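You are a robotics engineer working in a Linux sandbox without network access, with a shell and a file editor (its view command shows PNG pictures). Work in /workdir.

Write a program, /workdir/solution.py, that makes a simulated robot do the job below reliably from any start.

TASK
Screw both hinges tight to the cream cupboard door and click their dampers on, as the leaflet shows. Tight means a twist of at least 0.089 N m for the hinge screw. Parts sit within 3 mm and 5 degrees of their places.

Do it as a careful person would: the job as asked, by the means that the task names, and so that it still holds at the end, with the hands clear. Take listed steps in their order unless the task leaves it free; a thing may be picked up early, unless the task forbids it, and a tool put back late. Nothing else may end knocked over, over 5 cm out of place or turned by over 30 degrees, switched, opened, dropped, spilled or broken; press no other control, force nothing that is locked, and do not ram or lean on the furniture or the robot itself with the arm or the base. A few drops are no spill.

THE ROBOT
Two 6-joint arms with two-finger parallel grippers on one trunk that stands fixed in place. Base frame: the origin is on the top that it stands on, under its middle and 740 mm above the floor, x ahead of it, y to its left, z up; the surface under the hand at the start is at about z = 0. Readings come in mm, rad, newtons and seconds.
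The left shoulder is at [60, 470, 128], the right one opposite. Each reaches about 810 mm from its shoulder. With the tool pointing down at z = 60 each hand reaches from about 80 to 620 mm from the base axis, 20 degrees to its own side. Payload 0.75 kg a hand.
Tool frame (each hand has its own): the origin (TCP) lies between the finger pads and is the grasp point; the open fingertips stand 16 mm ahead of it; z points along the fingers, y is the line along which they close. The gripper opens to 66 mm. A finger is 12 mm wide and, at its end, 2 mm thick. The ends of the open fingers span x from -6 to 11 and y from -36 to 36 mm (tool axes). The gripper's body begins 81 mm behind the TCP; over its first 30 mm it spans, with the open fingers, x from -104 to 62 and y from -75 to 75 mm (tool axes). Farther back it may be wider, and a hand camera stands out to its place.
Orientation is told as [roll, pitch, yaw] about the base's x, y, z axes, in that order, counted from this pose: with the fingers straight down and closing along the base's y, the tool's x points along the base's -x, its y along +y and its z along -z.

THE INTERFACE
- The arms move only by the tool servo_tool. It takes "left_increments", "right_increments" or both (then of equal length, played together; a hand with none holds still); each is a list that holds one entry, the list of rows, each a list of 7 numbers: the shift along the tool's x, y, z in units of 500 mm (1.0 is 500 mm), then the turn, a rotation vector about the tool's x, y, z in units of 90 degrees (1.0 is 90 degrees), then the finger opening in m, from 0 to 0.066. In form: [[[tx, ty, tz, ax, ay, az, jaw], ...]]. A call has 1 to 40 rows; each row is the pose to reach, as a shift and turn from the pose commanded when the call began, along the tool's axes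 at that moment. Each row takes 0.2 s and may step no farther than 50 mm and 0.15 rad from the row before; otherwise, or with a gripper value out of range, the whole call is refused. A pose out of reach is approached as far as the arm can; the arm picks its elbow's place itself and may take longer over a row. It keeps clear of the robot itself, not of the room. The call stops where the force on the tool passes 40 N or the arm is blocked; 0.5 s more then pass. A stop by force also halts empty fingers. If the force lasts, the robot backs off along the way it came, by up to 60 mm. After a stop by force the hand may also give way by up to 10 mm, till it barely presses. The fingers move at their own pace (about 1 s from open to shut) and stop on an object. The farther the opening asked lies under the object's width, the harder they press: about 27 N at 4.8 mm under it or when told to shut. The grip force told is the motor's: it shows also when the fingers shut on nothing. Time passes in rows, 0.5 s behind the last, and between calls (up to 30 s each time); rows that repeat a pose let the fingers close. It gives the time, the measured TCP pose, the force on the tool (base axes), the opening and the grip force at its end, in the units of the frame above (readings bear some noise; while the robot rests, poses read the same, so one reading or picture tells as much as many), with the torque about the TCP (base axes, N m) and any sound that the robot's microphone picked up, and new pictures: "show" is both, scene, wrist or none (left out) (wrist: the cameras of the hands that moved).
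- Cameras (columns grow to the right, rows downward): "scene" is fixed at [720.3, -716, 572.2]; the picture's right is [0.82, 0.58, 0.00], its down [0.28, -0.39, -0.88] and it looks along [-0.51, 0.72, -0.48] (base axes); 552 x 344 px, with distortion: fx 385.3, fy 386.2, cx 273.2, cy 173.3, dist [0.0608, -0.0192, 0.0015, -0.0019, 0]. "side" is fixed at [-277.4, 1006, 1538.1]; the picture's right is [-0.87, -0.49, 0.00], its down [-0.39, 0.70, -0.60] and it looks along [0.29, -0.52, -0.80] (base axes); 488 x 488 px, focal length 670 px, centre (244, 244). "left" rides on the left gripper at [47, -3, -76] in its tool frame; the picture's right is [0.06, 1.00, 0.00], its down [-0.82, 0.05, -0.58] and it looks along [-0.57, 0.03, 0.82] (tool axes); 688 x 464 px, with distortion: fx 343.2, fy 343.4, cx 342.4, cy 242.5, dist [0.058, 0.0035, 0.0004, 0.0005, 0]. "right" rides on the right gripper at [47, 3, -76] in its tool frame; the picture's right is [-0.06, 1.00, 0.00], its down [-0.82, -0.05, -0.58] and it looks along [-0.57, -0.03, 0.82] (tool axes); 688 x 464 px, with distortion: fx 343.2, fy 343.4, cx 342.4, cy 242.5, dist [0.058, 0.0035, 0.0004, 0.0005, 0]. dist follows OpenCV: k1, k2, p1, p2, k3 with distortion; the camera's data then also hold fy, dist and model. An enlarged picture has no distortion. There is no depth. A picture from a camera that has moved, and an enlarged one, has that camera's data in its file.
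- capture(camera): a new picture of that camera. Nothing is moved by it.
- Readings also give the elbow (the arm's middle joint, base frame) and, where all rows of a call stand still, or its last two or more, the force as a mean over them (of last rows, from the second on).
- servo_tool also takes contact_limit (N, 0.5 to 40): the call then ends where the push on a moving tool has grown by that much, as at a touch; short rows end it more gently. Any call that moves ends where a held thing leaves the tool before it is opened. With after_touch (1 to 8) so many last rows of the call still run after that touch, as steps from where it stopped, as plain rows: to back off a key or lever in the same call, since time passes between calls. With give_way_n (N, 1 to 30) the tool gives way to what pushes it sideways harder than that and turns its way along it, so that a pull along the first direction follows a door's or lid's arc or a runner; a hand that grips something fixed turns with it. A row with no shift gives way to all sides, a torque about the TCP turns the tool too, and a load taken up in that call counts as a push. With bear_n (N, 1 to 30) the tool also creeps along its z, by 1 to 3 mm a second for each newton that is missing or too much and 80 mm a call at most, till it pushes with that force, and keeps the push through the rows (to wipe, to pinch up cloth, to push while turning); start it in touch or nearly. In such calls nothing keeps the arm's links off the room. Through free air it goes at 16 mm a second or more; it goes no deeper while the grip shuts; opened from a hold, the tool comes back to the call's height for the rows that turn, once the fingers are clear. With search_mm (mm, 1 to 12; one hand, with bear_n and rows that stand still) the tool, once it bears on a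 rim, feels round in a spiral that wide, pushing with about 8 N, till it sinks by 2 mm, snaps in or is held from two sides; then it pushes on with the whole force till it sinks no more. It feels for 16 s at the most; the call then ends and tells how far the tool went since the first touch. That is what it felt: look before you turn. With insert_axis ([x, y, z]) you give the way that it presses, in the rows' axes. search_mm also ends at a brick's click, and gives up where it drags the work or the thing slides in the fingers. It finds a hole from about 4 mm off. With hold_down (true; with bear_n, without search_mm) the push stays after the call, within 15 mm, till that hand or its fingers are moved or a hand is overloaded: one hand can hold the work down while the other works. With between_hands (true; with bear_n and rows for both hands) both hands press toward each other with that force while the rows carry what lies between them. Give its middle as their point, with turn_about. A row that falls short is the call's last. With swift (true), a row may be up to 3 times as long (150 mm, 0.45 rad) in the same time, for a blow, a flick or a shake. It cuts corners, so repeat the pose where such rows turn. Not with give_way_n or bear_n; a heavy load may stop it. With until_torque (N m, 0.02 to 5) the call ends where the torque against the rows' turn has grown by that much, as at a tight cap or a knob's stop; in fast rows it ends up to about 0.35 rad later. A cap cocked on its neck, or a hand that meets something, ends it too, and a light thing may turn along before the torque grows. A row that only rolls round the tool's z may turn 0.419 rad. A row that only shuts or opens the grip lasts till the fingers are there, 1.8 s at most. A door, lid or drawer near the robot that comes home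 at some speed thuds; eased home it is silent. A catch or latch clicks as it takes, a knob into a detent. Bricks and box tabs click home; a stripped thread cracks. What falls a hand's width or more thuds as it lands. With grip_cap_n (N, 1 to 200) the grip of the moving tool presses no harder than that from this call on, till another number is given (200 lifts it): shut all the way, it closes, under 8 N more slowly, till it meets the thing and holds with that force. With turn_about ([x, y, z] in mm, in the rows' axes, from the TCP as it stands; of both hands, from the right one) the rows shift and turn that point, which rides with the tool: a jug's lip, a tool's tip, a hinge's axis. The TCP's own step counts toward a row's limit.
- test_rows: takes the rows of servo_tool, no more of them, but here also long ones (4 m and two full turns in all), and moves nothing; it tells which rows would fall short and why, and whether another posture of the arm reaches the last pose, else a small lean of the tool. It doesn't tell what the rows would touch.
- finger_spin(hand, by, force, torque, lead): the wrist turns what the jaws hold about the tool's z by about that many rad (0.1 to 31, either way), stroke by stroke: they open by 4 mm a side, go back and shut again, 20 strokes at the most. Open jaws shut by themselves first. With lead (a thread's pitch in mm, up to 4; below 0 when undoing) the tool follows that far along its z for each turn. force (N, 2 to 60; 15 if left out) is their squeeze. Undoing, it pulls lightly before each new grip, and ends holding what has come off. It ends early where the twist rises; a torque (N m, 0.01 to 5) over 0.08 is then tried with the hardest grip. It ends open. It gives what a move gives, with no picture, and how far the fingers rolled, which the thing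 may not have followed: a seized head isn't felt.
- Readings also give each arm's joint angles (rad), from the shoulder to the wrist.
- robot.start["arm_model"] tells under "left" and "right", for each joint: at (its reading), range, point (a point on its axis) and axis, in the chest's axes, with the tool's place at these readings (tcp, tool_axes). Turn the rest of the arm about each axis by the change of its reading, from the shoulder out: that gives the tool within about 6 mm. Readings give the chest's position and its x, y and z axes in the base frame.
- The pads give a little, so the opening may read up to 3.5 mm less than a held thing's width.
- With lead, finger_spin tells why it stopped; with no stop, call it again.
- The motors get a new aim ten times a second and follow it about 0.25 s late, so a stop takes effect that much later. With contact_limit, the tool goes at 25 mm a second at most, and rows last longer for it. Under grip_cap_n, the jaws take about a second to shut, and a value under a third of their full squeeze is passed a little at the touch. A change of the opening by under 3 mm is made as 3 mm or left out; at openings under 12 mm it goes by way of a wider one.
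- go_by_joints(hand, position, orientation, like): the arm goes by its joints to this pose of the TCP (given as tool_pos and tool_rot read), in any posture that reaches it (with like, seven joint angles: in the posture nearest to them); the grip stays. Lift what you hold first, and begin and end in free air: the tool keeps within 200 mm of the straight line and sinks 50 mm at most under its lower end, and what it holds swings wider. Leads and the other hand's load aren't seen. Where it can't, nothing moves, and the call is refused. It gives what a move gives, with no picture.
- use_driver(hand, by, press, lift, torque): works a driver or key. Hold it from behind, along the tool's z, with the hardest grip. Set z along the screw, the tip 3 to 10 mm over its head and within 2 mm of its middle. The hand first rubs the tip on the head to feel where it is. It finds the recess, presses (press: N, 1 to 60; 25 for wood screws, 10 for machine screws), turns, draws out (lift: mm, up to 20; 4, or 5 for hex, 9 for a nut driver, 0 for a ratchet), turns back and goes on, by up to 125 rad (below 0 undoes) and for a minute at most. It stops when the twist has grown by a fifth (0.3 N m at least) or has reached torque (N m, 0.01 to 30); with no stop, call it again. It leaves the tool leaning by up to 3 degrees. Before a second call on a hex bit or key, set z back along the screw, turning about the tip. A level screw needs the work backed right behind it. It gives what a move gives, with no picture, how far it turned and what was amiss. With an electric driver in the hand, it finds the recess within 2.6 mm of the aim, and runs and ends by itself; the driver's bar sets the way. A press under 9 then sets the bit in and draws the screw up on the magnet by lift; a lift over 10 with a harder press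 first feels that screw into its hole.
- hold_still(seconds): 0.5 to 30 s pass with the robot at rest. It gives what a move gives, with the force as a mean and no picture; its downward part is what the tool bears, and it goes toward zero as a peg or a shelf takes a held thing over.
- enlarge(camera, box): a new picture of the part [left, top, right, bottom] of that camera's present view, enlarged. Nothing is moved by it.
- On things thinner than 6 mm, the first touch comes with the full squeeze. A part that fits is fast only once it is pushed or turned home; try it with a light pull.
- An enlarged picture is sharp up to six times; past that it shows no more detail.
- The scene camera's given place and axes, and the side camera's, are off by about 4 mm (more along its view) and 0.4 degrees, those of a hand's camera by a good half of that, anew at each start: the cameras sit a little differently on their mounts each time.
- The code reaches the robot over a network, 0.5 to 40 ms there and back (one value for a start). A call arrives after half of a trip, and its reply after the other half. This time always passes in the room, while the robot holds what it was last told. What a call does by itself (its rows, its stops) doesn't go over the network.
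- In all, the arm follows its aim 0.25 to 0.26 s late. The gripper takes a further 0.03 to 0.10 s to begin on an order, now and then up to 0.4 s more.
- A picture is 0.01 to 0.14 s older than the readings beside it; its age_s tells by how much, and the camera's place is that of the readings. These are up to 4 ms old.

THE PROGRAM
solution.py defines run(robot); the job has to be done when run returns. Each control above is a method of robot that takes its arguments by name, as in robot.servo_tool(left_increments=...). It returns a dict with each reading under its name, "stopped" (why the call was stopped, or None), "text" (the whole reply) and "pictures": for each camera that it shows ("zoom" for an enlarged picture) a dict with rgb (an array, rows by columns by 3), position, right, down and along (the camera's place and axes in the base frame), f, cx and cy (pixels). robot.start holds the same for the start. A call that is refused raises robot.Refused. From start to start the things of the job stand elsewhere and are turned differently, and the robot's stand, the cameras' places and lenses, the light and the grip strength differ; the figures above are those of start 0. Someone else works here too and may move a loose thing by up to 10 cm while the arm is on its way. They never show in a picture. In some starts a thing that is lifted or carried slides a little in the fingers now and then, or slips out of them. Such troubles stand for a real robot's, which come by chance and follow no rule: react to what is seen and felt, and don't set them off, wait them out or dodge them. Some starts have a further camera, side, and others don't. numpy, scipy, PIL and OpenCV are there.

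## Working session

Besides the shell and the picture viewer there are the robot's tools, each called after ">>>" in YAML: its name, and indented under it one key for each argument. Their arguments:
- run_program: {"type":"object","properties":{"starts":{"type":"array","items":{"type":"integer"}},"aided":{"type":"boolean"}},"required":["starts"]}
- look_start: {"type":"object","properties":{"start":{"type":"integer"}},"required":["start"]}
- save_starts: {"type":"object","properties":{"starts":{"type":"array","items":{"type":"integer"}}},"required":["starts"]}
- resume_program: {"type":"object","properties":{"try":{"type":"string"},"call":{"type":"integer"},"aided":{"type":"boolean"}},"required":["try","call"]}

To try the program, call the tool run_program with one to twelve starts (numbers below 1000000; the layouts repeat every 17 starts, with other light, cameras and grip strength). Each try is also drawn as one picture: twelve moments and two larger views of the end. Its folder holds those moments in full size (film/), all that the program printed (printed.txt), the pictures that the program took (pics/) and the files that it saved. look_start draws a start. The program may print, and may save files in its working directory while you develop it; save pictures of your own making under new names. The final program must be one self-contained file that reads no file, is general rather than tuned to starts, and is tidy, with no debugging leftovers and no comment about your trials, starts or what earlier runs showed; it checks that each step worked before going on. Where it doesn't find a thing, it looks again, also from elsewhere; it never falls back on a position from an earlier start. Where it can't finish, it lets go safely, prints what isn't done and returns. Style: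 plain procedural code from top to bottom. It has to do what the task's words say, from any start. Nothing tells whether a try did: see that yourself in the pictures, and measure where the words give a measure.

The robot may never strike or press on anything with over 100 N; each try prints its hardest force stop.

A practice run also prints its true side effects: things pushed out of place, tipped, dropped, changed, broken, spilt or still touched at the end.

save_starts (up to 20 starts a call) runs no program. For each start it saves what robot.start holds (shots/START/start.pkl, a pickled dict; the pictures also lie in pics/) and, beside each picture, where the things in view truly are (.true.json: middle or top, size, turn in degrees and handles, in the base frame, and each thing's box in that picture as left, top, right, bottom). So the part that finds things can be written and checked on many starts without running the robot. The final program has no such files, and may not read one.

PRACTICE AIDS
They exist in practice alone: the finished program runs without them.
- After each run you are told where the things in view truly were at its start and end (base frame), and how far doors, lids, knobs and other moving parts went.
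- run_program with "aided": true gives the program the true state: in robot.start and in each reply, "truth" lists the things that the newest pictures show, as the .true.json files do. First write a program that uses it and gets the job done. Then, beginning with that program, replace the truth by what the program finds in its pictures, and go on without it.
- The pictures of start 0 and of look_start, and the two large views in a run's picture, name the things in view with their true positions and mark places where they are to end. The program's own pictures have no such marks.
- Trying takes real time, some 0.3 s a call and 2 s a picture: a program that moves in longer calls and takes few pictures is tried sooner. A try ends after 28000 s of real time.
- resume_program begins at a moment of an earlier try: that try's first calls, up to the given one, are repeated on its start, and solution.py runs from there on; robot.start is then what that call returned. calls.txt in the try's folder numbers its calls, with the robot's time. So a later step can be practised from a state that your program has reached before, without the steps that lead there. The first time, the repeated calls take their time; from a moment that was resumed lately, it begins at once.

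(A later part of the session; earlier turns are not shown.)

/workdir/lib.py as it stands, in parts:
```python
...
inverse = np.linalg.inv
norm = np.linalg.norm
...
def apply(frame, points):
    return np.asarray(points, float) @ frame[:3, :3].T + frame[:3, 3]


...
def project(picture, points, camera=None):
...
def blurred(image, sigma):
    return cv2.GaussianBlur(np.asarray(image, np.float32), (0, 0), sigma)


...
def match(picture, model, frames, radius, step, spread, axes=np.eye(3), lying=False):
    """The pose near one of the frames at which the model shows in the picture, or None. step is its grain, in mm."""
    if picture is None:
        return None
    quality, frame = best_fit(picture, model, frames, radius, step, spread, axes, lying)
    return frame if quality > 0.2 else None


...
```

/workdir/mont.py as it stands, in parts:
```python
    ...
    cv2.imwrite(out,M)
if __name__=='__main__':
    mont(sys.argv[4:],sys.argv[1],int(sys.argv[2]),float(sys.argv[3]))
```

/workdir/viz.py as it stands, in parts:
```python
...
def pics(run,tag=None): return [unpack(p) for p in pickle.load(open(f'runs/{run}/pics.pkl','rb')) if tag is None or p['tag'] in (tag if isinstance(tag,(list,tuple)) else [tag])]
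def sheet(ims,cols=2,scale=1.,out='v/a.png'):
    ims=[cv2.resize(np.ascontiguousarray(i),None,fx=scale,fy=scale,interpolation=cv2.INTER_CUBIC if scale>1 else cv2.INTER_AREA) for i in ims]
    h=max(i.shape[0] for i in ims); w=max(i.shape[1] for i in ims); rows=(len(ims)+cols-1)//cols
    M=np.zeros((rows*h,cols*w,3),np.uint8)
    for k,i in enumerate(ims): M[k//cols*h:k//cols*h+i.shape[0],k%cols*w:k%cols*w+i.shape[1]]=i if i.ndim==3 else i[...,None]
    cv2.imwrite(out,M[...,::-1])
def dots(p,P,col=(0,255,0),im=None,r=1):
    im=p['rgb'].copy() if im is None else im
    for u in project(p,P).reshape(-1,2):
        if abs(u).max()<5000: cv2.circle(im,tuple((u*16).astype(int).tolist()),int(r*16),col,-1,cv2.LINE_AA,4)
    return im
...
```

```bash
cd /workdir && cat src/c_door.py | sed -n 1,110p; cat src/f_survey.py | sed -n 120,204p
```

```text
# ---------------------------------------------------------------- pictures


def project(picture, points, camera=None):
    camera = picture['pose'] if camera is None else camera
    local = (np.asarray(points, float) - camera[:3, 3]) @ camera[:3, :3]
    depth = np.maximum(local[..., 2], 1e-3)
    x, y = local[..., 0] / depth, local[..., 1] / depth
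    if 'dist' in picture:
        k1, k2, p1, p2, k3 = picture['dist']
        r2 = np.minimum(x * x + y * y, 4)
        scale = 1 + r2 * (k1 + r2 * (k2 + r2 * k3))
        x, y = x * scale + 2 * p1 * x * y + p2 * (r2 + 2 * x * x), y * scale + p1 * (r2 + 2 * y * y) + 2 * p2 * x * y
    return np.stack([picture['f'] * x + picture['cx'], picture.get('fy', picture['f']) * y + picture['cy']], -1)


def rays(picture, pixels):
    matrix = np.array([[picture['f'], 0, picture['cx']], [0, picture.get('fy', picture['f']), picture['cy']], [0, 0, 1]])
    flat = cv2.undistortPoints(np.array(pixels, float).reshape(-1, 1, 2), matrix,
                               np.array(picture.get('dist', np.zeros(5)), float)).reshape(-1, 2)
    return np.c_[flat, np.ones(len(flat))] @ picture['pose'][:3, :3].T


def on_plane(picture, pixels, height):
    eye, ways = picture['pose'][:3, 3], rays(picture, pixels)
    return eye + ways * ((height - eye[2]) / np.minimum(ways[:, 2], -0.05))[:, None]


def sample(image, pixels):
    """The image's values at these pixels, and zero outside of it."""
    flat = np.clip(pixels, -9, 9999).astype(np.float32).reshape(-1, 2)
    block = np.vstack([flat, np.zeros((-len(flat) % 512, 2), np.float32)]).reshape(-1, 512, 2)
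    values = cv2.remap(image, block, None, cv2.INTER_LINEAR)
    return values.reshape((-1,) + image.shape[2:])[:len(flat)].reshape(pixels.shape[:-1] + image.shape[2:])


def blurred(image, sigma):
    return cv2.GaussianBlur(np.asarray(image, np.float32), (0, 0), sigma)


def finger_points(width, sign):
    """Corners of one finger in the tool frame."""
    sections = [(16, -2.6, 6.9, 1.8), (-10, -7, 12, 9), (-45, -16, 20, 24), (-81, -20, 20, 26)]
    return np.array([[x, sign * (width / 2 + y), z] for z, x0, x1, thick in sections
                     for x in (x0, x1) for y in (0, thick)], float)


def dress(picture, arm):
    """Adds the camera's true pose, and a mask of what the hand's own fingers leave free."""
    picture = dict(picture, pose=camera_now(arm))
    free = np.ones(picture['rgb'].shape[:2], np.uint8)
    for sign in (-1, 1):
        corners = project(picture, finger_points(arm['width'], sign)[:12], arm['mount'])
        cv2.fillConvexPoly(free, cv2.convexHull(np.clip(corners, -9999, 9999).astype(np.int32)), 0)
    picture['free'] = cv2.erode(free, np.ones((9, 9), np.uint8), borderValue=0).astype(np.float32)
    return picture


def look(robot, arm):
    return dress(robot.capture(camera=arm['side'])['pictures'][arm['side']], arm)


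def zoom(robot, arm, centre, radius):
    """An enlarged picture of the ball round a point, or None if that is out of view."""
    lens, camera = robot.start['pictures'][arm['side']], camera_now(arm)
    middle = project(lens, centre, camera)
    half = max(39.0, lens['f'] * radius / max((centre - camera[:3, 3]) @ camera[:3, 2], 30))
    size = np.array(lens['rgb'].shape[1::-1])
    if np.any(middle < 0) or np.any(middle > size):
        return None
    half = np.minimum([1.48 * half, half], size / 2)
    middle = np.clip(middle, half, size - half)
    box = np.r_[middle - half, middle + half].round().astype(int).tolist()
    return dress(robot.enlarge(camera=arm['side'], box=box)['pictures']['zoom'], arm)


# ---------------------------------------------------------------- the door, and calibration on it

DOOR_HALF = np.array([123.0, 173.0])
DOOR_TOP = 18.0
BORES = np.array([[-100.5, 100.0, DOOR_TOP], [-100.5, -100.0, DOOR_TOP]])
BORE_RADIUS = 17.4
SCREW_PLACES = np.array([[6.0, 24.0, 0.0], [6.0, -24.0, 0.0]])       # from the middle of a cup
PILOTS = (BORES[:, None] + SCREW_PLACES).reshape(-1, 3)
CALIBRATION_SPREAD = np.r_[[0.04] * 6, [0.001, 0.002, 0.003, 0.02, 0.02, 0.02],
                           [3, 3, 5, 0.005, 0.005, 0.005], [60, 60, 5, 0.008, 0.008, 0.05]]


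def ring(centre, radius, count):
    angles = np.arange(count) * 2 * np.pi / count
    outward = np.c_[np.cos(angles), np.sin(angles), np.zeros(count)]
    return np.asarray(centre, float) + radius * outward, outward


def outline(corners, height, spacing):
    """Points along a counter-clockwise polygon, with their outward normals."""
    points, normals = [], []
    for a, b in zip(np.array(corners, float), np.roll(corners, -1, 0)):
        count = max(1, int(round(norm(b - a) / spacing)))
        for t in (np.arange(count) + 0.5) / count:
            points.append([*(a + (b - a) * t), height])
            normals.append(np.array([b[1] - a[1], a[0] - b[0], 0]) / norm(b - a))
    return np.array(points), np.array(normals)


def rectangle(x0, x1, y0, y1):
    return [(x0, y0), (x1, y0), (x1, y1), (x0, y1)]


def door_edges():
    random, points = job['random'], CELLS[SPARSE]
    tools = (aimed(arm, target, leaned(*random.uniform(-np.pi, np.pi, 2), random.uniform(0, 0.6)),
                   random.uniform(290, 480), random.uniform(0.1, 0.6)) for target in random.choice(CELLS[wanted], 1500))
    choices = list(itertools.islice(viewpoints(job, arm, tools), 200))
    covers = [in_view(robot, arm, tool, points) & (norm((points - tool[:3, 3])[..., :2], axis=-1) < tool[2, 3] + 30)
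              for tool in (tool_at(arm, q) for q in choices)]
    for _ in range(14):
        need = (wanted * job['occupied'] * np.maximum(1 - job['sightings'] / 3, 0) ** 1.5)[SPARSE]
        gains = [need[cells].sum() / (1 + 0.06 * effort(arm, q)) for q, cells in zip(choices, covers)]
        if max(gains, default=0) < 0.005 * wanted[SPARSE].sum() + 1:
            break
        covers.pop(np.argmax(gains))
        if travel(robot, job, arm, choices.pop(np.argmax(gains))):
            note_picture(job, arm, look(robot, arm))


def survey_again(robot, job, wanted):
    """Forgets what lay on these cells, and has each arm look at those on its side."""
    wanted = wanted & job['bench']
    job['occupied'] |= wanted
    job['tried'] &= ~wanted
    for counts in [job['sightings'], *job['votes'].values()]:
        counts[wanted] = 0
    update_heights(job)
    for arm in job['arms'].values():
        other = other_arm(job, arm)
        nearer = norm(CELLS - shoulder_of(arm), axis=-1) < norm(CELLS - shoulder_of(other), axis=-1) + 80
        if (nearer & wanted & job['occupied'] & (job['sightings'] < 2)).sum() > 200 and park(robot, job, other):
            survey(robot, job, arm, wanted & nearer)


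def strongest(weights, size):
    """Where a patch of this size holds the most weight, and its mean weight."""
    score = cv2.blur(weights.astype(np.float32), (int(size / CELL) | 1,) * 2)
    return CELLS[np.unravel_index(score.argmax(), score.shape)], score.max()


def map_tall_things(job):
    """Takes wide things for tall ones, save for the arms' own feet and the tool block."""
    occupied = job['occupied'] & (FLOOR == 0)
    wide = occupied & (widened(widened(~occupied, 36) == 0, 48) > 0)
    job['tall'] = TALL * wide
    for arm in job['arms'].values():
        job['tall'][disc(shoulder_of(arm), 190)] = 0
        job['tall'][disc(shoulder_of(arm), 70)] = 200
        job['tall'][disc(arm['base'][:3, 3], 60)] = 1000
        job['bench'] &= ~disc(shoulder_of(arm), 120)
    green, seen = strongest(job['votes']['green'] * occupied, 30)
    yellow, also_seen = strongest(job['votes']['yellow'] * occupied * disc(green, 130), 18)
    if seen > 0.5 and also_seen > 0.5:
        block = shifted(pose(rotation=about_z(heading(yellow - green))), (green + yellow) / 2)
        cells = footprint(apply(block, grid([-95, 95], [-35, 35], [0])), 6)
        job['tall'] = np.where(cells, BLOCK_TOP + 2, job['tall'] * (widened(cells, 45) == 0))
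        job['tall'][disc(yellow, 26)] = 200
        job['tall'][disc(green, 38)] = 230
    door_rims = (widened(FLOOR, 10) > 0) & (widened(FLOOR == 0, 10) > 0) | disc(BORES[0], 31) | disc(BORES[1], 31)
    job['occupied'] &= ~door_rims
    job['bench'] &= (job['tall'] == 0) & ~door_rims
    update_heights(job)


def new_job(robot):
    job = dict(arms={side: new_arm(side, robot.start) for side in ('left', 'right')}, random=np.random.default_rng(1),
               tall=np.full(FLOOR.shape, TALL), occupied=np.ones(FLOOR.shape, bool), sightings=np.zeros(FLOOR.shape),
               tried=np.zeros(FLOOR.shape, bool), votes={colour: np.zeros(FLOOR.shape) for colour in COLOUR_HEIGHTS})
    update_heights(job)
    return job


def get_ready(robot, job):
    """Calibrates the arms and maps the bench."""
    if not meet_door(robot, job):
        return False
    left, right = job['arms'].values()
    ahead, aside, _ = np.moveaxis(apply(inverse(left['base']), CELLS), -1, 0)
    job['bench'] = ((ahead > 30) & (ahead < 720) & (abs(aside) < 620)
                    & (disc(shoulder_of(left), 680) | disc(shoulder_of(right), 680) | (FLOOR > 0)))
    survey_again(robot, job, job['bench'])
    map_tall_things(job)
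    for arm in (right, left):
        park(robot, job, other_arm(job, arm))
        calibrate_arm(robot, job, arm, 9, (170, 300), 0.85)
    return True
```

```bash
cd /workdir && cat runs/041_start16/printed.txt | cut -c1-400 | head -30; awk '/install hinge/{f=1} f' runs/041_start16/trace.txt | cut -c1-150 | head -90
```

```text
ready True [(15, np.float64(0.59)), (15, np.float64(1.05))]
saved cal call 115 t 299.5
saved hinges call 186 t 420.5
115-186 install hinge left 0 t 420.50
186-186 hint screw [-288.  -69.    0.]
188-188 best_fit screw_model q 0.70 <[-288.8  -65.5    4.5] z[-0.55  0.81  0.23] x[ 0.1  -0.21  0.97]> d 
188-188 relay_way 4.90 r <[-318.  -165.     4.4] z[-0.96 -0.22  0.16] x[0.15 0.03 0.99]>
190-190 best_fit screw_model q 0.44 <[-289.6  -65.4    4. ] z[-0.54  0.84  0.04] x[-0.08 -0.1   0.99]> d [-0.79  0.15 -0.46]
190-191 hover r True at [-290.41  -63.66   14.87] miss [ 0.48 -0.16  0.04]
192   play in pick nose [-279.86  -77.71    6.03] tips [-289.31  -62.38    3.61] F (-1.80 -5.60 20.90) 
196-196 best_fit screw_model q 0.28 <[-288.6  -62.3   33. ] z[-0.52  0.85  0.1 ] x[ 0.01 -0.11  0.99]> d [ 1.69  0.66 -1.31]
195-196 check_grip r True w 7.80 <[ 3.  -1.6 13.8] z[-0.99 -0.03  0.1 ] x[-0.1  -0.08 -0.99]> nose [17.94 -1.12 12.26]
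188-196 pick r screw True <[-288.8  -65.5    4.5] z[-0.55  0.81  0.23] x[ 0.1  -0.21  0.97]> w 7.80
196-196 relay_way 0.95 r <[-288.  -153.     4.4] z[-0.94  0.29  0.16] x[ 0.15 -0.05  0.99]>
196-197 travel FAILED r [ 1.15 -0.01  2.28  0.4   0.78 -1.98] None
197-197 relay_way 1.55 r <[-270.  -213.     4.4] z[-0.62  0.77  0.16] x[ 0.1  -0.12  0.99]>
197-198 travel FAILED r [ 1.04 -0.24  2.53  0.37  0.64 -1.51] None
198-198 relay_way 0.93 r <[-309.  -126.     4.4] z[-0.99  0.07  0.16] x[ 0.16 -0.01  0.99]>
198-199 travel FAILED r [ 1.24  0.08  2.17  0.38  0.84 -2.1 ] None
196-204 lay_down <[-309.  -126.     4.4] z[-0.99  0.07  0.16] x[ 0.16 -0.01  0.99]>
204-205 travel FAILED r [ 1.79  0.18  2.1  -0.6   1.09 -0.96] None
204-205 pick r screw False <[-309.  -126.     4.4] z[-0.99  0.07  0.16] x[ 0.16 -0.01  0.99]> w 66.00
205-209 survey_again 
209-209 hint screw [-207. -168.    0.]
211-211 best_fit screw_model q 0.57 <[-209.1 -170.5    4.6] z[-0.94  0.26  0.2 ] x[ 0.17 -0.12  0.98]> d 
213-213 best_fit screw_model q 0.55 <[-209.5 -170.7    4.1] z[-0.93  0.25  0.26] x[ 0.24 -0.09  0.97]> d [-0.39 -0.21 -0.53]
213-214 hover r True at [-211.95 -169.33   15.46] miss [0.32 0.65 0.29]
215   play in pick nose [-194.71 -172.64    0.38] tips [-209.62 -168.57    1.82] F (-2.80 1.80 11.40) 
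219-219 best_fit screw_model q 0.61 <[-207.8 -172.    33.1] z[-0.97  0.19  0.16] x[ 0.16 -0.06  0.99]> d [ 0.66 -0.23  0.16]
218-219 check_grip r True w 7.80 <[ 2.7  0.  14.6] z[-0.77  0.07 -0.63] x[ 0.63 -0.01 -0.77]> nose [14.28 -0.94 24.03]
211-219 pick r screw True <[-209.1 -170.5    4.6] z[-0.94  0.26  0.2 ] x[ 0.17 -0.12  0.98]> w 7.80
221-221 best_fit screw_model q 0.57 <[-70.2 125.8  60.6] z[ 0.01 -0.1   0.99] x[ 0.53 -0.84 -0.09]> d [-1.12  2.05 -0.56]
220-221 check_grip r True w 7.80 <[ 1.7  0.5 16.7] z[-0.71  0.08 -0.7 ] x[ 0.67 -0.26 -0.7 ]> nose [12.29 -0.78 27.26]
219-221 seat r False [-94.5 124.   30.6]  <[-70.2 125.8  60.6] z[ 0.01 -0.1   0.99] x[ 0.53 -0.84 -0.09]>
221-221 relay_way 2.46 r <[-180.   180.     4.4] z[-0.04 -0.99  0.16] x[0.01 0.16 0.99]>
224-224 best_fit screw_model q 0.70 <[-181.3  179.5   32.6] z[-0.08 -0.99  0.07] x[-0.02  0.07  1.  ]> d [ 0.22 -0.44  2.56]
223-224 check_grip r True w 7.80 <[ 2.8  0.1 14.4] z[-0.77  0.06 -0.63] x[ 0.6  -0.27 -0.76]> nose [14.42 -0.83 23.83]
221-229 lay_down <[-180.   180.     4.4] z[-0.04 -0.99  0.16] x[0.01 0.16 0.99]>
231-231 best_fit screw_model q 0.21 <[-183.5  183.3    4.3] z[-0.06 -0.95  0.31] x[0.01 0.31 0.95]> d [-3.47  3.34 -0.1 ]
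231-233 hover r True at [-184.27  180.26   15.12] miss [-0.63 -0.25 -0.43]
234   play in pick nose [-182.5   197.83    0.18] tips [-183.47  182.51    2.48] F (3.30 8.40 9.90) 
238-238 best_fit screw_model q 0.38 <[-182.1  186.9   34.9] z[-0.12 -0.86  0.49] x[0.02 0.5  0.87]> d [ 3.27  0.22 -1.23]
237-238 check_grip r True w 8.20 <[ 1.8  3.2 15.7] z[-0.55 -0.07 -0.83] x[ 0.83 -0.   -0.56]> nose [10.15  4.27 28.1 ]
229-238 pick r screw True <[-180.   180.     4.4] z[-0.04 -0.99  0.16] x[0.01 0.16 0.99]> w 8.20
240-240 best_fit screw_model q 0.34 <[-69.6 124.7  60.8] z[-0.04  0.    1.  ] x[-0.93 -0.37 -0.03]> d [-0.29 -0.08  0.1 ]
239-240 check_grip r True w 8.20 <[ 2.   3.3 15.4] z[-0.53 -0.05 -0.85] x[ 0.85  0.04 -0.53]> nose [ 9.95  3.98 28.12]
240-243 hover r True at [-94.83 124.11  24.15] miss [-0.33  0.11  0.55]
244-244 best_fit screw_model q 0.29 <[-94.5 124.   40.1] z[0.02 0.03 1.  ] x[-0.92 -0.4   0.03]> d [ 0.35 -0.12  0.98]
243-244 check_grip r True w 8.20 <[ 1.3  3.  14.7] z[-0.56 -0.03 -0.83] x[ 0.83  0.05 -0.56]> nose [ 9.64  3.41 27.17]
244-247 hover r True at [-94.09 124.02  23.47] miss [ 0.41  0.02 -0.13]
248-248 best_fit screw_model q 0.31 <[-94.3 123.9  39.6] z[0.13 0.04 0.99] x[-0.9  -0.42  0.14]> d [-0.14 -0.22  1.18]
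247-248 check_grip r True w 8.20 <[ 0.8  2.8 13.6] z[-0.66 -0.06 -0.75] x[ 0.75  0.03 -0.67]> nose [10.78  3.67 24.81]
248-252 hover r True at [-94.43 124.52  23.7 ] miss [0.07 0.52 0.1 ]
253-253 best_fit screw_model q 0.37 <[-93.5 124.2  38.6] z[ 0.07 -0.    1.  ] x[-0.91 -0.41  0.07]> d [ 1.03 -0.32 -0.1 ]
252-253 check_grip r True w 8.20 <[ 0.3  2.1 14.3] z[-0.71 -0.1  -0.7 ] x[ 0.7   0.03 -0.72]> nose [11.    3.52 24.71]
254   play in seat nose [-93.6  124.83  19.56] tips [-90.39 123.39  33.59] F (-1.20 -4.80 8.00) 
256-256 best_fit screw_model q 0.35 <[-92.2 125.4  44. ] z[ 0.08 -0.    1.  ] x[-0.91 -0.4   0.07]> d [ 0.48  0.15 -0.17]
255-256 check_grip r True w 8.20 <[ 0.1  2.  14.7] z[-0.72 -0.09 -0.68] x[ 0.68  0.04 -0.73]> nose [10.93  3.4  25.  ]
256-257 hover r True at [-93.29 123.93  24.06] miss [ 0.31 -0.07  0.46]
258-258 best_fit screw_model q 0.35 <[-93.3 123.6  38.8] z[ 0.13 -0.    0.99] x[-0.92 -0.37  0.12]> d [ 0.   -0.36 -0.21]
257-258 check_grip r True w 8.20 <[ 0.4  1.7 14.8] z[-0.79 -0.15 -0.59] x[ 0.59  0.06 -0.81]> nose [12.28  3.96 23.62]
238-258 seat r False [-94.5 124.   30.6]  <[-93.3 123.6  38.8] z[ 0.13 -0.    0.99] x[-0.92 -0.37  0.12]>
258-258 relay_way 2.52 r <[-291.   -12.     4.4] z[0.98 0.13 0.16] x[-0.16 -0.02  0.99]>
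260-260 best_fit screw_model q 0.44 <[-290.5  -11.4   29. ] z[0.95 0.12 0.29] x[-0.27 -0.14  0.95]> d [ 0.23  0.51 -1.29]
259-260 check_grip r True w 8.20 <[-0.5  2.1 15.8] z[-0.71 -0.14 -0.69] x[ 0.7  -0.02 -0.71]> nose [10.07  4.17 26.17]
258-265 lay_down <[-291.   -12.     4.4] z[0.98 0.13 0.16] x[-0.16 -0.02  0.99]>
267-267 best_fit screw_model q 0.71 <[-290.2  -11.8    3.8] z[0.97 0.04 0.25] x[-0.25 -0.08  0.97]> d [ 0.81  0.19 -0.58]
267-268 hover r True at [-286.91  -11.6    15.34] miss [0.38 0.1  0.46]
269   play in pick nose [-304.8   -12.5     1.57] tips [-289.35  -11.65    2.82] F (1.10 0.30 10.60) 
273-273 best_fit screw_model q 0.43 <[-289.8   -9.3   34.4] z[0.99 0.06 0.12] x[-0.11 -0.09  0.99]> d [-0.79  1.82  0.29]
272-273 check_grip r True w 7.80 <[ 2.7  1.9 14.6] z[-0.8   0.03 -0.6 ] x[ 0.6  -0.01 -0.8 ]> nose [14.69  1.43 23.58]
265-273 pick r screw True <[-291.   -12.     4.4] z[0.98 0.13 0.16] x[-0.16 -0.02  0.99]> w 7.80
275-275 best_fit screw_model q 0.61 <[-68.4 125.4  60.1] z[ 0.13 -0.14  0.98] x[ 0.22 -0.96 -0.17]> d [ 0.75  1.5  -0.5 ]
274-275 check_grip r True w 7.80 <[ 2.3  0.7 15.8] z[-0.68 -0.05 -0.73] x[ 0.72  0.07 -0.69]> nose [12.61  1.48 26.75]
275-280 hover r True at [-94.34 124.32  23.91] miss [0.16 0.32 0.31]
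281-281 best_fit screw_model q 0.45 <[-94.7 124.5  38.7] z[-0.02  0.01  1.  ] x[ 0.33 -0.94  0.02]> d [-0.37  0.16 -0.21]
280-281 check_grip r True w 7.80 <[ 2.3  1.  16.2] z[-0.7  -0.04 -0.71] x[ 0.71  0.04 -0.7 ]> nose [12.75  1.54 26.89]
282   play in seat nose [-93.82 126.48  20.17] tips [-93.87 128.16  36.92] F (0.10 -1.30 8.10) 
284-284 best_fit screw_model q 0.45 <[-93.7 125.6  42.9] z[-0.02  0.05  1.  ] x[ 0.39 -0.92  0.06]> d [ 0.4  -1.09  0.4 ]
283-284 check_grip r True w 7.80 <[ 2.8  1.  15.1] z[-0.73 -0.05 -0.68] x[ 0.68 -0.02 -0.74]> nose [13.85  1.82 25.22]
284-286 hover r True at [-93.29 123.97  23.58] miss [ 0.31 -0.03 -0.02]
287-287 best_fit screw_model q 0.58 <[-93.3 125.5  38.2] z[ 0.01 -0.03  1.  ] x[ 0.42 -0.91 -0.03]> d [-0.07  1.52 -0.42]
286-287 check_grip r True w 7.80 <[ 2.2  0.6 16.5] z[-0.71 -0.05 -0.7 ] x[ 0.7  -0.14 -0.7 ]> nose [12.83  1.44 26.97]
287-289 hover r True at [-93.95 123.73  22.87] miss [-0.35 -0.27 -0.73]
290-290 best_fit screw_model q 0.69 <[-93.6 122.8  38.3] z[0.   0.08 1.  ] x[ 0.38 -0.92  0.08]> d [ 0.26 -1.    0.4 ]
289-290 check_grip r True w 7.80 <[ 2.6  0.5 15.5] z[-0.77 -0.06 -0.64] x[ 0.64 -0.22 -0.74]> nose [14.08  1.52 25.06]
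273-290 seat r False [-94.5 124.   30.6]  <[-93.6 122.8  38.3] z[0.   0.08 1.  ] x[ 0.38 -0.92  0.08]>
290-290 relay_way 2.43 r <[-234.   189.     4.4] z[ 0.13 -0.98  0.16] x[-0.02  0.16  0.99]>
293-293 best_fit screw_model q 0.55 <[-234.3  189.    27.2] z[ 0.14 -0.96  0.24] x[0.04 0.24 0.97]> d [-0.43 -0.09 -1.46]
292-293 check_grip r True w 7.80 <[ 1.8  0.5 16.7] z[-0.71 -0.06 -0.7 ] x[ 0.7  -0.14 -0.7 ]> nose [12.46  1.42 27.24]
290-298 lay_down <[-234.   189.     4.4] z[ 0.13 -0.98  0.16] x[-0.02  0.16  0.99]>
300-300 best_fit screw_model q 0.52 <[-235.2  189.3    4.7] z[ 0.11 -0.98  0.18] x[-0.08  0.17  0.98]> d [-1.22  0.33  0.3 ]
300-302 hover r True at [-234.9   186.21   15.1 ] miss [ 0.01 -0.16 -0.45]
```

```bash
cd /workdir && cat > t.py <<'E'
from viz import *
import sys
run=sys.argv[1]; n0,n1=int(sys.argv[2]),int(sys.argv[3]); tags=sys.argv[4].split(',') if len(sys.argv)>4 else None
ims=[]
for p in pics(run,tags):
    if n0<=p['n']<=n1 and 'fits' in p:
        im=p['rgb'].copy()
        for name,q,F,F0 in p['fits']:
            m=globals()[name]; P=apply(F,m(apply(inverse(F),p['pose'][:3,3]))[0]); dots(p,P,(0,255,0),im,1)
        im=cv2.resize(im,None,fx=440/im.shape[1],fy=440/im.shape[1],interpolation=cv2.INTER_AREA)
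        cv2.putText(im,'%d %s q%.2f'%(p['n'],p['tag'],q),(4,14),0,0.5,(255,0,0),1); ims.append(im)
print(len(ims)); sheet(ims[:20],4)
E
python3 t.py 041_start16 186 290
```

```text
25
```

View /workdir/v/a.png

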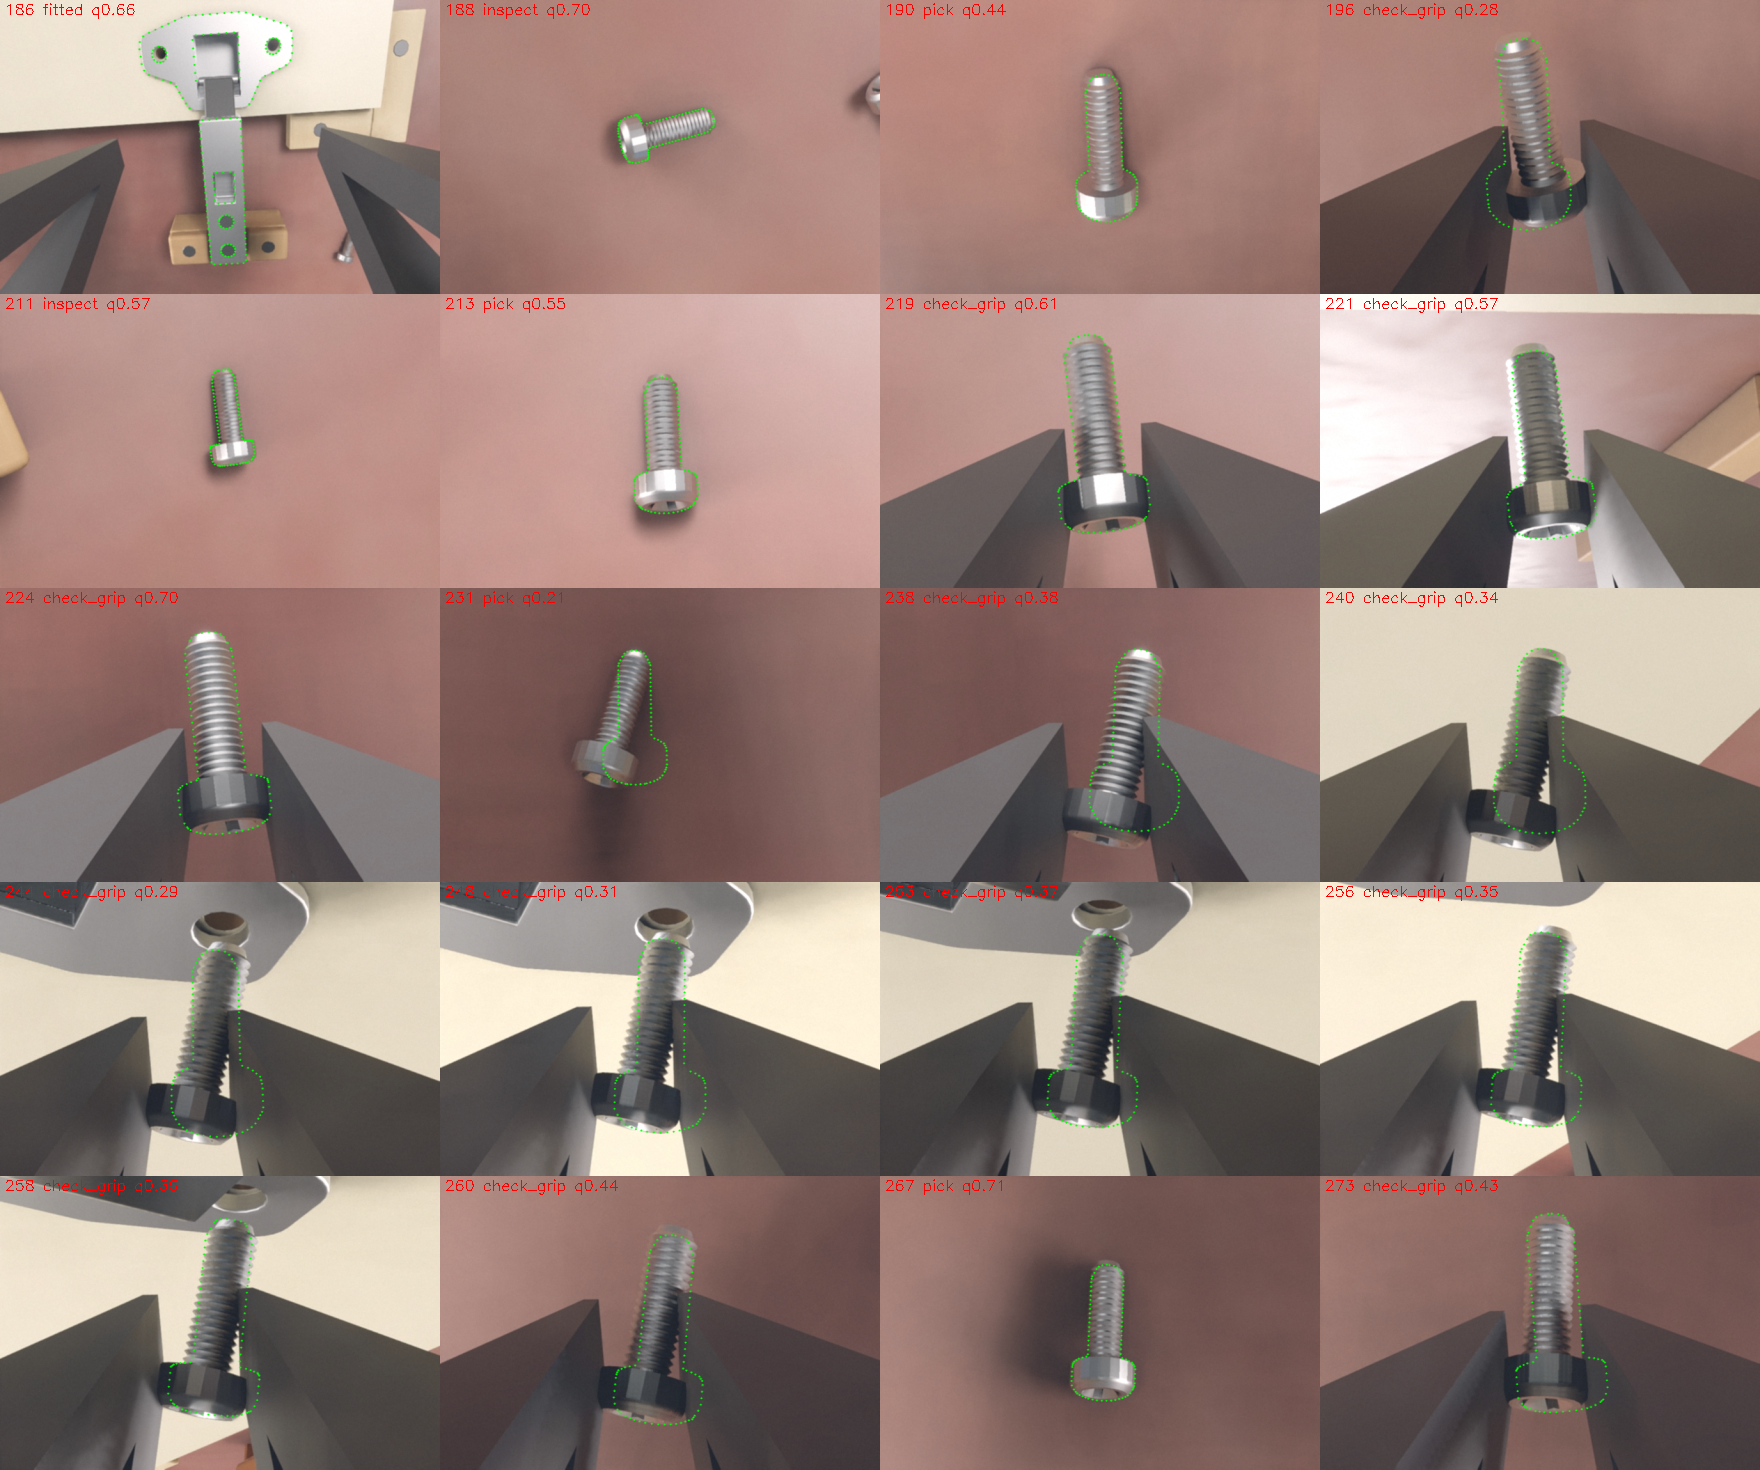

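```bash
cd /workdir && for s in 1 2; do echo == $s; awk '/install hinge/{f=1} f' runs/041_start$s/trace.txt | grep -E ' (pick|seat|fitted|STOP|FAILED|play STOP|lay_down|survey_again) ' | grep -v 'play in' | sed -E 's/ x\[[^]]*\]>/>/g' | cut -c1-120 | head -60; done
```

```text
== 1
152-161 pick r screw True <[-217.  -223.9    4.9] z[ 0.99 -0.06  0.13]> w 8.00
161-169 lay_down <[-255.  -183.     4.4] z[-0.94  0.29  0.16]>
169-179 pick r screw True <[-255.  -183.     4.4] z[-0.94  0.29  0.16]> w 7.80
179-192 seat r False [-94.5 124.   30.6]  <[-92.2 125.1  40.7] z[-0.    0.02  1.  ]>
192-193 travel FAILED r [ 1.44  0.76  1.12 -0.34  0.79 -2.56] None
192-200 lay_down <[-279.   201.     4.4] z[ 0.05 -0.99  0.16]>
201-209 pick l screw True <[-279.   201.     4.4] z[ 0.05 -0.99  0.16]> w 8.00
209-320 seat l False [-94.5 124.   30.6]  <[-92.8 122.5  43.6] z[-0.01  0.01  1.  ]>
320-328 lay_down <[ 12.  231.    4.4] z[0.43 0.89 0.16]>
328-337 pick l screw True <[ 12.  231.    4.4] z[0.43 0.89 0.16]> w 8.00
337-353 seat l True [-94.5 124.   30.6]  <[-92.8 124.   31. ] z[0.01 0.   1.  ]>
357-358 fitted False
358-368 pick l screw True <[-92.2 123.9  32.4] z[0.04 0.02 1.  ]> w 7.90
389-390 play STOP l stopped in row 9 (left hand): the held thing left the tool; the commanded pose is now the measured o
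368-390 seat l False [-94.5 124.   30.6]  <[-94.6 123.8  38. ] z[-0.   -0.01  1.  ]>
390-394 lay_down None
394-401 survey_again 
404-413 pick r screw True <[-297.8 -123.4    4.7] z[-0.97  0.12  0.2 ]> w 8.00
413-421 seat r False [-94.5 124.   30.6]  <[-96.2 123.5  40.6] z[0.22 0.1  0.97]>
421-428 lay_down <[-192.   -24.     4.4] z[0.92 0.37 0.16]>
428-437 pick r screw True <[-192.   -24.     4.4] z[0.92 0.37 0.16]> w 8.00
437-473 seat r False [-94.5 124.   30.6]  <[-92.7 123.9  38.1] z[-0.18 -0.09  0.98]>
473-478 lay_down <[-92.7 123.9  36.4] z[-0.18 -0.09  0.98]>
482-492 pick r screw True <[-243.  -285.6    4.4] z[-0.83 -0.55  0.11]> w 7.90
492-499 lay_down <[-285.  -282.     4.4] z[0.36 0.92 0.16]>
499-508 pick r screw True <[-285.  -282.     4.4] z[0.36 0.92 0.16]> w 8.00
508-525 seat r False [-94.5 124.   30.6]  <[-96.1 123.7  40.3] z[0.24 0.18 0.96]>
525-532 lay_down <[-246.  -108.     4.4] z[0.06 0.99 0.16]>
532-541 pick r screw True <[-246.  -108.     4.4] z[0.06 0.99 0.16]> w 8.00
541-543 seat r False [-94.5 124.   30.6]  <[-69.2 123.   62.6] z[0.15 0.13 0.98]>
543-550 lay_down <[ 9.  57.  22.4] z[ 0.21 -0.97  0.16]>
550-559 pick r screw True <[ 9.  57.  22.4] z[ 0.21 -0.97  0.16]> w 8.00
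559-571 seat r False [-94.5 124.   30.6]  <[-95.3 125.6  42.9] z[0.   0.23 0.97]>
571-579 lay_down <[-63.   39.   22.4] z[-0.12 -0.98  0.16]>
579-588 pick r screw True <[-63.   39.   22.4] z[-0.12 -0.98  0.16]> w 7.90
588-600 seat r False [-94.5 124.   30.6]  <[-95.4 124.1  42.9] z[0.17 0.2  0.97]>
600-608 lay_down <[-192.   177.     4.4] z[-0.91 -0.38  0.16]>
610-621 pick l screw True <[-192.   177.     4.4] z[-0.91 -0.38  0.16]> w 7.90
621-650 seat l False [-94.5 124.   30.6]  <[-91.1 121.3  51.4] z[-0.3  -0.39  0.87]>
650-658 lay_down <[-105.   270.     4.4] z[0.62 0.77 0.16]>
658-668 pick l screw True <[-105.   270.     4.4] z[0.62 0.77 0.16]> w 8.00
668-688 seat l False [-94.5 124.   30.6]  <[-91.1 121.1  44.8] z[0.22 0.29 0.93]>
688-696 lay_down <[-234.   159.     4.4] z[-0.98  0.09  0.16]>
696-704 pick l screw True <[-234.   159.     4.4] z[-0.98  0.09  0.16]> w 7.90
704-806 seat l False [-94.5 124.   30.6]  <[-92.4 129.2  34.9] z[-0.03  0.23  0.97]>
806-811 lay_down <[-92.4 129.2  36.4] z[-0.03  0.23  0.97]>
811-824 pick l screw False <[-92.4 129.2  36.4] z[-0.03  0.23  0.97]> w 66.00
824-830 survey_again 
835-837 pick r screw False <[-142.7 -135.2    4.3] z[-0.02  0.99  0.13]> w 66.00
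837-843 survey_again 
849-851 pick l screw False <[111.7 304.5   4.3] z[-0.89  0.41  0.21]> w 66.00
851-857 survey_again 
859-875 pick l screw True <[112.8 301.    4.2] z[ 0.79 -0.6   0.13]> w 6.60
875-883 lay_down <[ 78.  339.    4.4] z[-0.28  0.95  0.16]>
883-885 pick l screw False <[ 78.  339.    4.4] z[-0.28  0.95  0.16]> w 66.00
885-889 survey_again 
891-894 pick l screw False <[ 73.1 346.2   4.3] z[ 0.15 -0.97  0.16]> w 66.00
894-898 survey_again 
== 2
185-196 pick r screw True <[-239.3 -379.8    4.9] z[0.47 0.86 0.23]> w 7.90
196-213 seat r False [-94.5 124.   30.6]  <[-92.8 124.5  41.3] z[0.05 0.03 1.  ]>
213-220 lay_down <[-234.     3.     4.4] z[-0.75 -0.65  0.16]>
220-230 pick r screw True <[-234.     3.     4.4] z[-0.75 -0.65  0.16]> w 7.90
230-239 seat r True [-94.5 124.   30.6]  <[-94.6 123.3  31.2] z[ 0. -0.  1.]>
243-244 fitted True
246-256 pick r screw True <[ -20.6 -490.5    3.9] z[-0.43 -0.9   0.1 ]> w 7.90
256-263 lay_down <[  48.  -456.     4.4] z[ 0.98 -0.14  0.16]>
263-272 pick r screw True <[  48.  -456.     4.4] z[ 0.98 -0.14  0.16]> w 7.90
272-288 seat r True [-94.5  76.   30.6]  <[-93.9  76.5  32. ] z[-0.02 -0.01  1.  ]>
292-293 fitted False
296-305 pick l screw True <[-176.1  -10.8    4.3] z[-0.94  0.24  0.24]> w 7.90
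305-409 seat l False [-94.5  76.   30.6]  <[-93.3  72.4  43.7] z[-0.    0.02  1.  ]>
409-416 lay_down <[-198.   204.     4.4] z[-0.9  -0.41  0.16]>
416-424 pick l screw True <[-198.   204.     4.4] z[-0.9  -0.41  0.16]> w 7.90
424-486 seat l True [-94.5  76.   30.6]  <[-92.6  76.5  31.5] z[-0.01 -0.    1.  ]>
490-491 fitted True
495-503 pick r screw True <[-283.   -97.9    4.4] z[0.85 0.48 0.2 ]> w 7.90
503-515 seat r True [-94.5 -76.   30.6]  <[-94.8 -75.8  30.6] z[-0.01  0.01  1.  ]>
519-519 fitted False
523-541 pick r screw False <[-239.    71.7    4.6] z[-0.53 -0.84  0.15]> w 65.70
541-549 survey_again 
553-569 pick l screw False <[-247.4   67.7    4.5] z[-0.44 -0.89  0.15]> w 66.00
569-575 survey_again 
579-582 pick l screw False <[163.9 236.9   4.5] z[0.06 0.98 0.19]> w 65.70
582-588 survey_again 
592-594 pick l screw False <[182.4 238.6   4.6] z[0.02 0.98 0.19]> w 65.70
594-600 survey_again 
604-620 pick l screw False <[-243.8   64.8    4.6] z[-0.39 -0.88  0.25]> w 65.30
620-626 survey_again 
628-630 pick l screw False <[-236.    58.9    4.2] z[-0.5  -0.85  0.19]> w 65.30
630-636 survey_again 
638-641 pick l screw False <[-228.4   50.3    4.6] z[ 0.47  0.88 -0.06]> w 65.30
641-647 survey_again 
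655-657 pick l screw False <[-238.    61.6    4.3] z[-0.37 -0.89  0.26]> w 65.30
657-663 survey_again 
669-671 pick l screw False <[-234.7   60.4    4.6] z[-0.18 -0.98  0.07]> w 65.30
671-677 survey_again 
685-687 pick l screw False <[-248.5   63.1    4.4] z[0.49 0.86 0.16]> w 65.30
687-693 survey_again 
696-699 pick r screw False <[-242.8   23.2    4.6] z[-0.49 -0.87 -0.02]> w 65.70
699-700 travel FAILED r [ 0.   -0.49  1.68  0.    1.65  0.  ] None
700-701 travel FAILED r [ 1.54 -0.2   1.81 -0.44  1.27 -1.24] None
701-702 travel FAILED r [ 1.42 -0.22  1.71 -0.44  1.58 -1.05] None
702-703 travel FAILED r [ 1.42 -0.21  1.44 -0.27  1.5  -2.83] None
703-704 travel FAILED r [ 1.1  -0.04  1.76 -0.13  0.96 -2.55] None
704-705 travel FAILED r [ 1.21 -0.39  2.05 -0.19  0.98 -2.07] None
705-706 travel FAILED r [ 1.68 -0.32  1.54 -0.39  1.56 -2.44] None
706-707 travel FAILED r [ 1.1   0.21  1.31 -0.06  1.62 -1.82] None
707-708 travel FAILED r [ 1.33  0.1   1.01 -0.38  1.91 -1.6 ] None
708-709 travel FAILED r [ 1.27  0.06  1.02 -0.23  1.94 -2.04] None
709-710 travel FAILED r [ 1.23  0.12  0.93 -0.22  1.98 -2.17] None
710-711 travel FAILED r [ 1.27  0.06  1.13 -0.2   1.65 -2.66] None
711-712 travel FAILED r [ 1.08 -0.45  1.75 -0.09  1.39 -1.69] None
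712-713 travel FAILED r [ 1.07  0.12  1.31 -0.08  1.51 -1.8 ] None
713-714 travel FAILED r [ 1.17  0.07  1.61  0.11  1.48 -0.96] None
699-714 survey_again 
714-715 travel FAILED r [ 0.   -0.49  1.68  0.    1.65  0.  ] None
717-718 travel FAILED r [ 0.   -0.49  1.68  0.    1.65  0.  ] None
720-721 travel FAILED r [ 0.   -0.49  1.68  0.    1.65  0.  ] None
```

```bash
cd /workdir && cat > t.py <<'E'
from viz import *
import sys
def cards(run,n0=0,n1=9999,tags=None,model='screw|started',w=330,draw=True):
    import re
    ims=[]
    for p in pics(run,tags):
        if n0<=p['n']<=n1 and 'fits' in p and re.match(model,p['fits'][0][0]):
            im=p['rgb'].copy()
            for name,q,F,F0 in p['fits']:
                m=globals()[name]; P=apply(F,m(apply(inverse(F),p['pose'][:3,3]))[0])
                if draw: dots(p,P,(0,255,0),im,1)
            im=cv2.resize(im,None,fx=w/im.shape[1],fy=w/im.shape[1],interpolation=cv2.INTER_AREA)
            cv2.putText(im,'%s %d %s q%.2f'%(run[9:],p['n'],p['tag'],q),(4,14),0,0.5,(255,0,0),1); ims.append(im)
    return ims
if __name__=='__main__':
    ims=[]
    for s in (0,1,2,4): ims+=cards('041_start%d'%s,tags=['fitted'])
    ims+=cards('041_start1',835,900,['inspect'])[:7]+cards('041_start2',519,600,['inspect'])[:6]
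    print(len(ims)); sheet(ims[:25],5)
E
python3 t.py
```

```text
18
```

View /workdir/v/a.png

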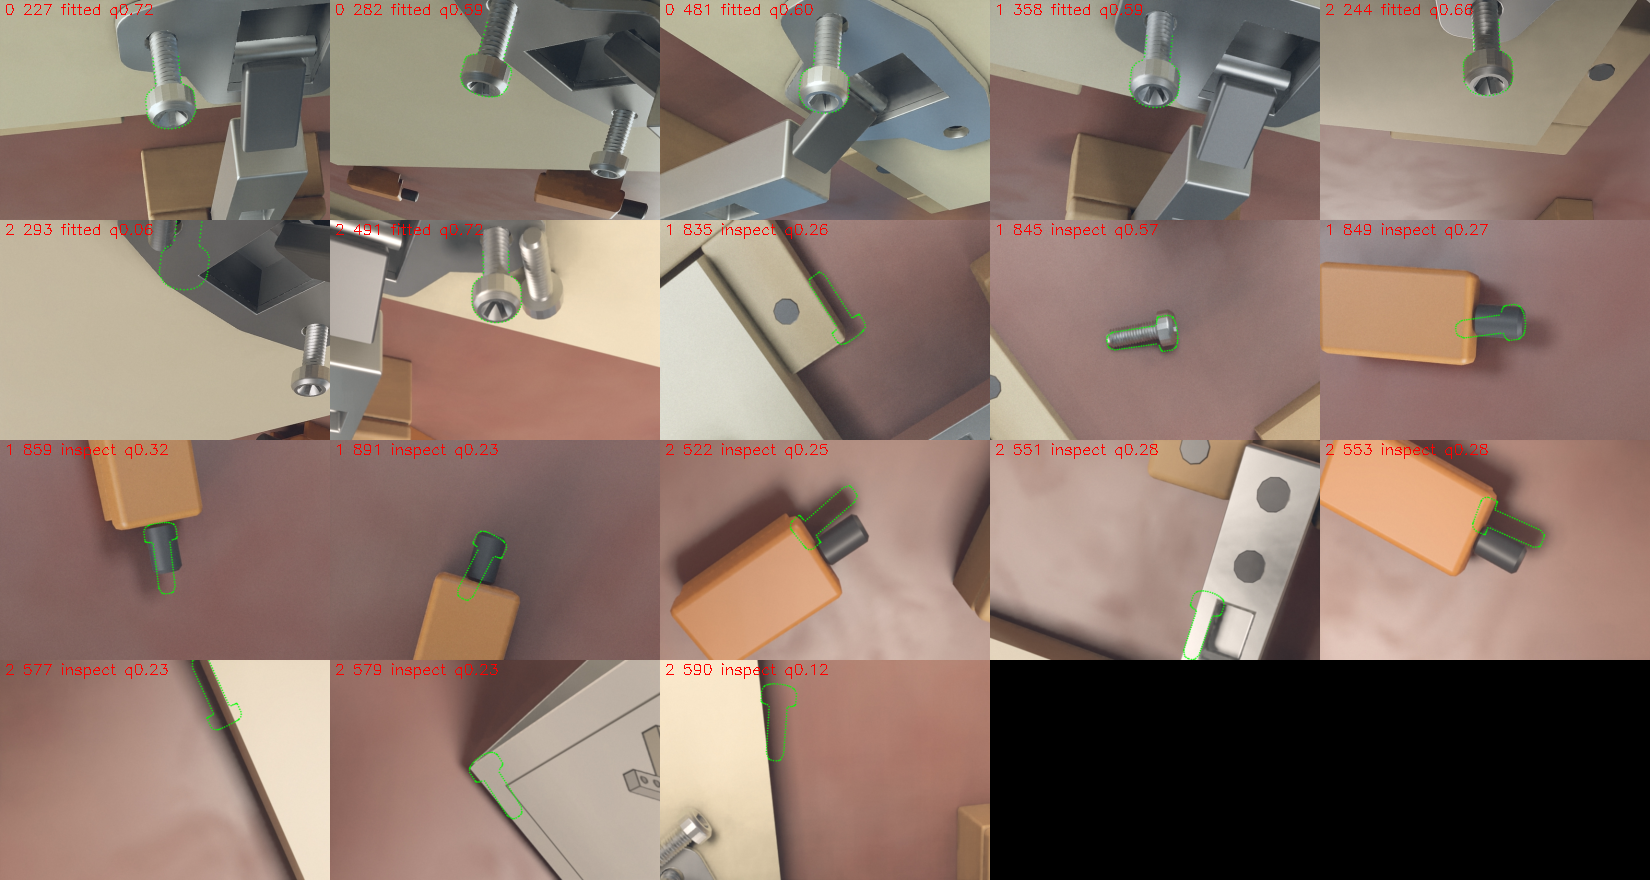

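```bash
cd /workdir && cat > t2.py <<'E'
from viz import *
ims=[]
sel={'041_start16':[188,196,221,231,244,253,273],'041_start1':[185,220,240,845,859],'041_start4':None,'041_start2':[205,320,491]}
def thread(p,F):
    scale=p['f']/norm(F[:3,3]-p['pose'][:3,3])
    g=np.log(blurred(p['rgb'][...,1],1.0)+12)
    k=cv2.getStructuringElement(cv2.MORPH_ELLIPSE,(int(scale*0.9)|1,)*2)
    hi,lo=cv2.morphologyEx(g,cv2.MORPH_CLOSE,k),cv2.morphologyEx(g,cv2.MORPH_OPEN,k)
    return hi-lo,(hi+lo)/2,scale
for run,ns in sel.items():
    P=[p for p in pics(run) if 'fits' in p and re.match('screw|started',p['fits'][0][0])] if (re:=__import__('re')) else 0
    if ns is None: P=P[3:40:8]
    else: P=[min(P,key=lambda p:abs(p['n']-n)) for n in ns]
    for p in P:
        F=p['fits'][0][2]; T,M,sc=thread(p,F)
        c=project(p,apply(F,[0,0,-5])); r=int(13*sc)
        def crop(im): return cv2.resize(cv2.getRectSubPix(im,(2*r,2*r),tuple(map(float,c))),(220,220),interpolation=cv2.INTER_AREA)
        a=crop(p['rgb']); b=crop(np.repeat(np.clip(T/0.3*255,0,255).astype(np.uint8)[...,None],3,2))
        cv2.putText(a,'%s %d %.0f'%(run[9:],p['n'],sc),(4,14),0,0.5,(255,0,0),1)
        ims.append(np.hstack([a,b]))
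sheet(ims,4)
E
python3 t2.py
```

```text
(no output)
```

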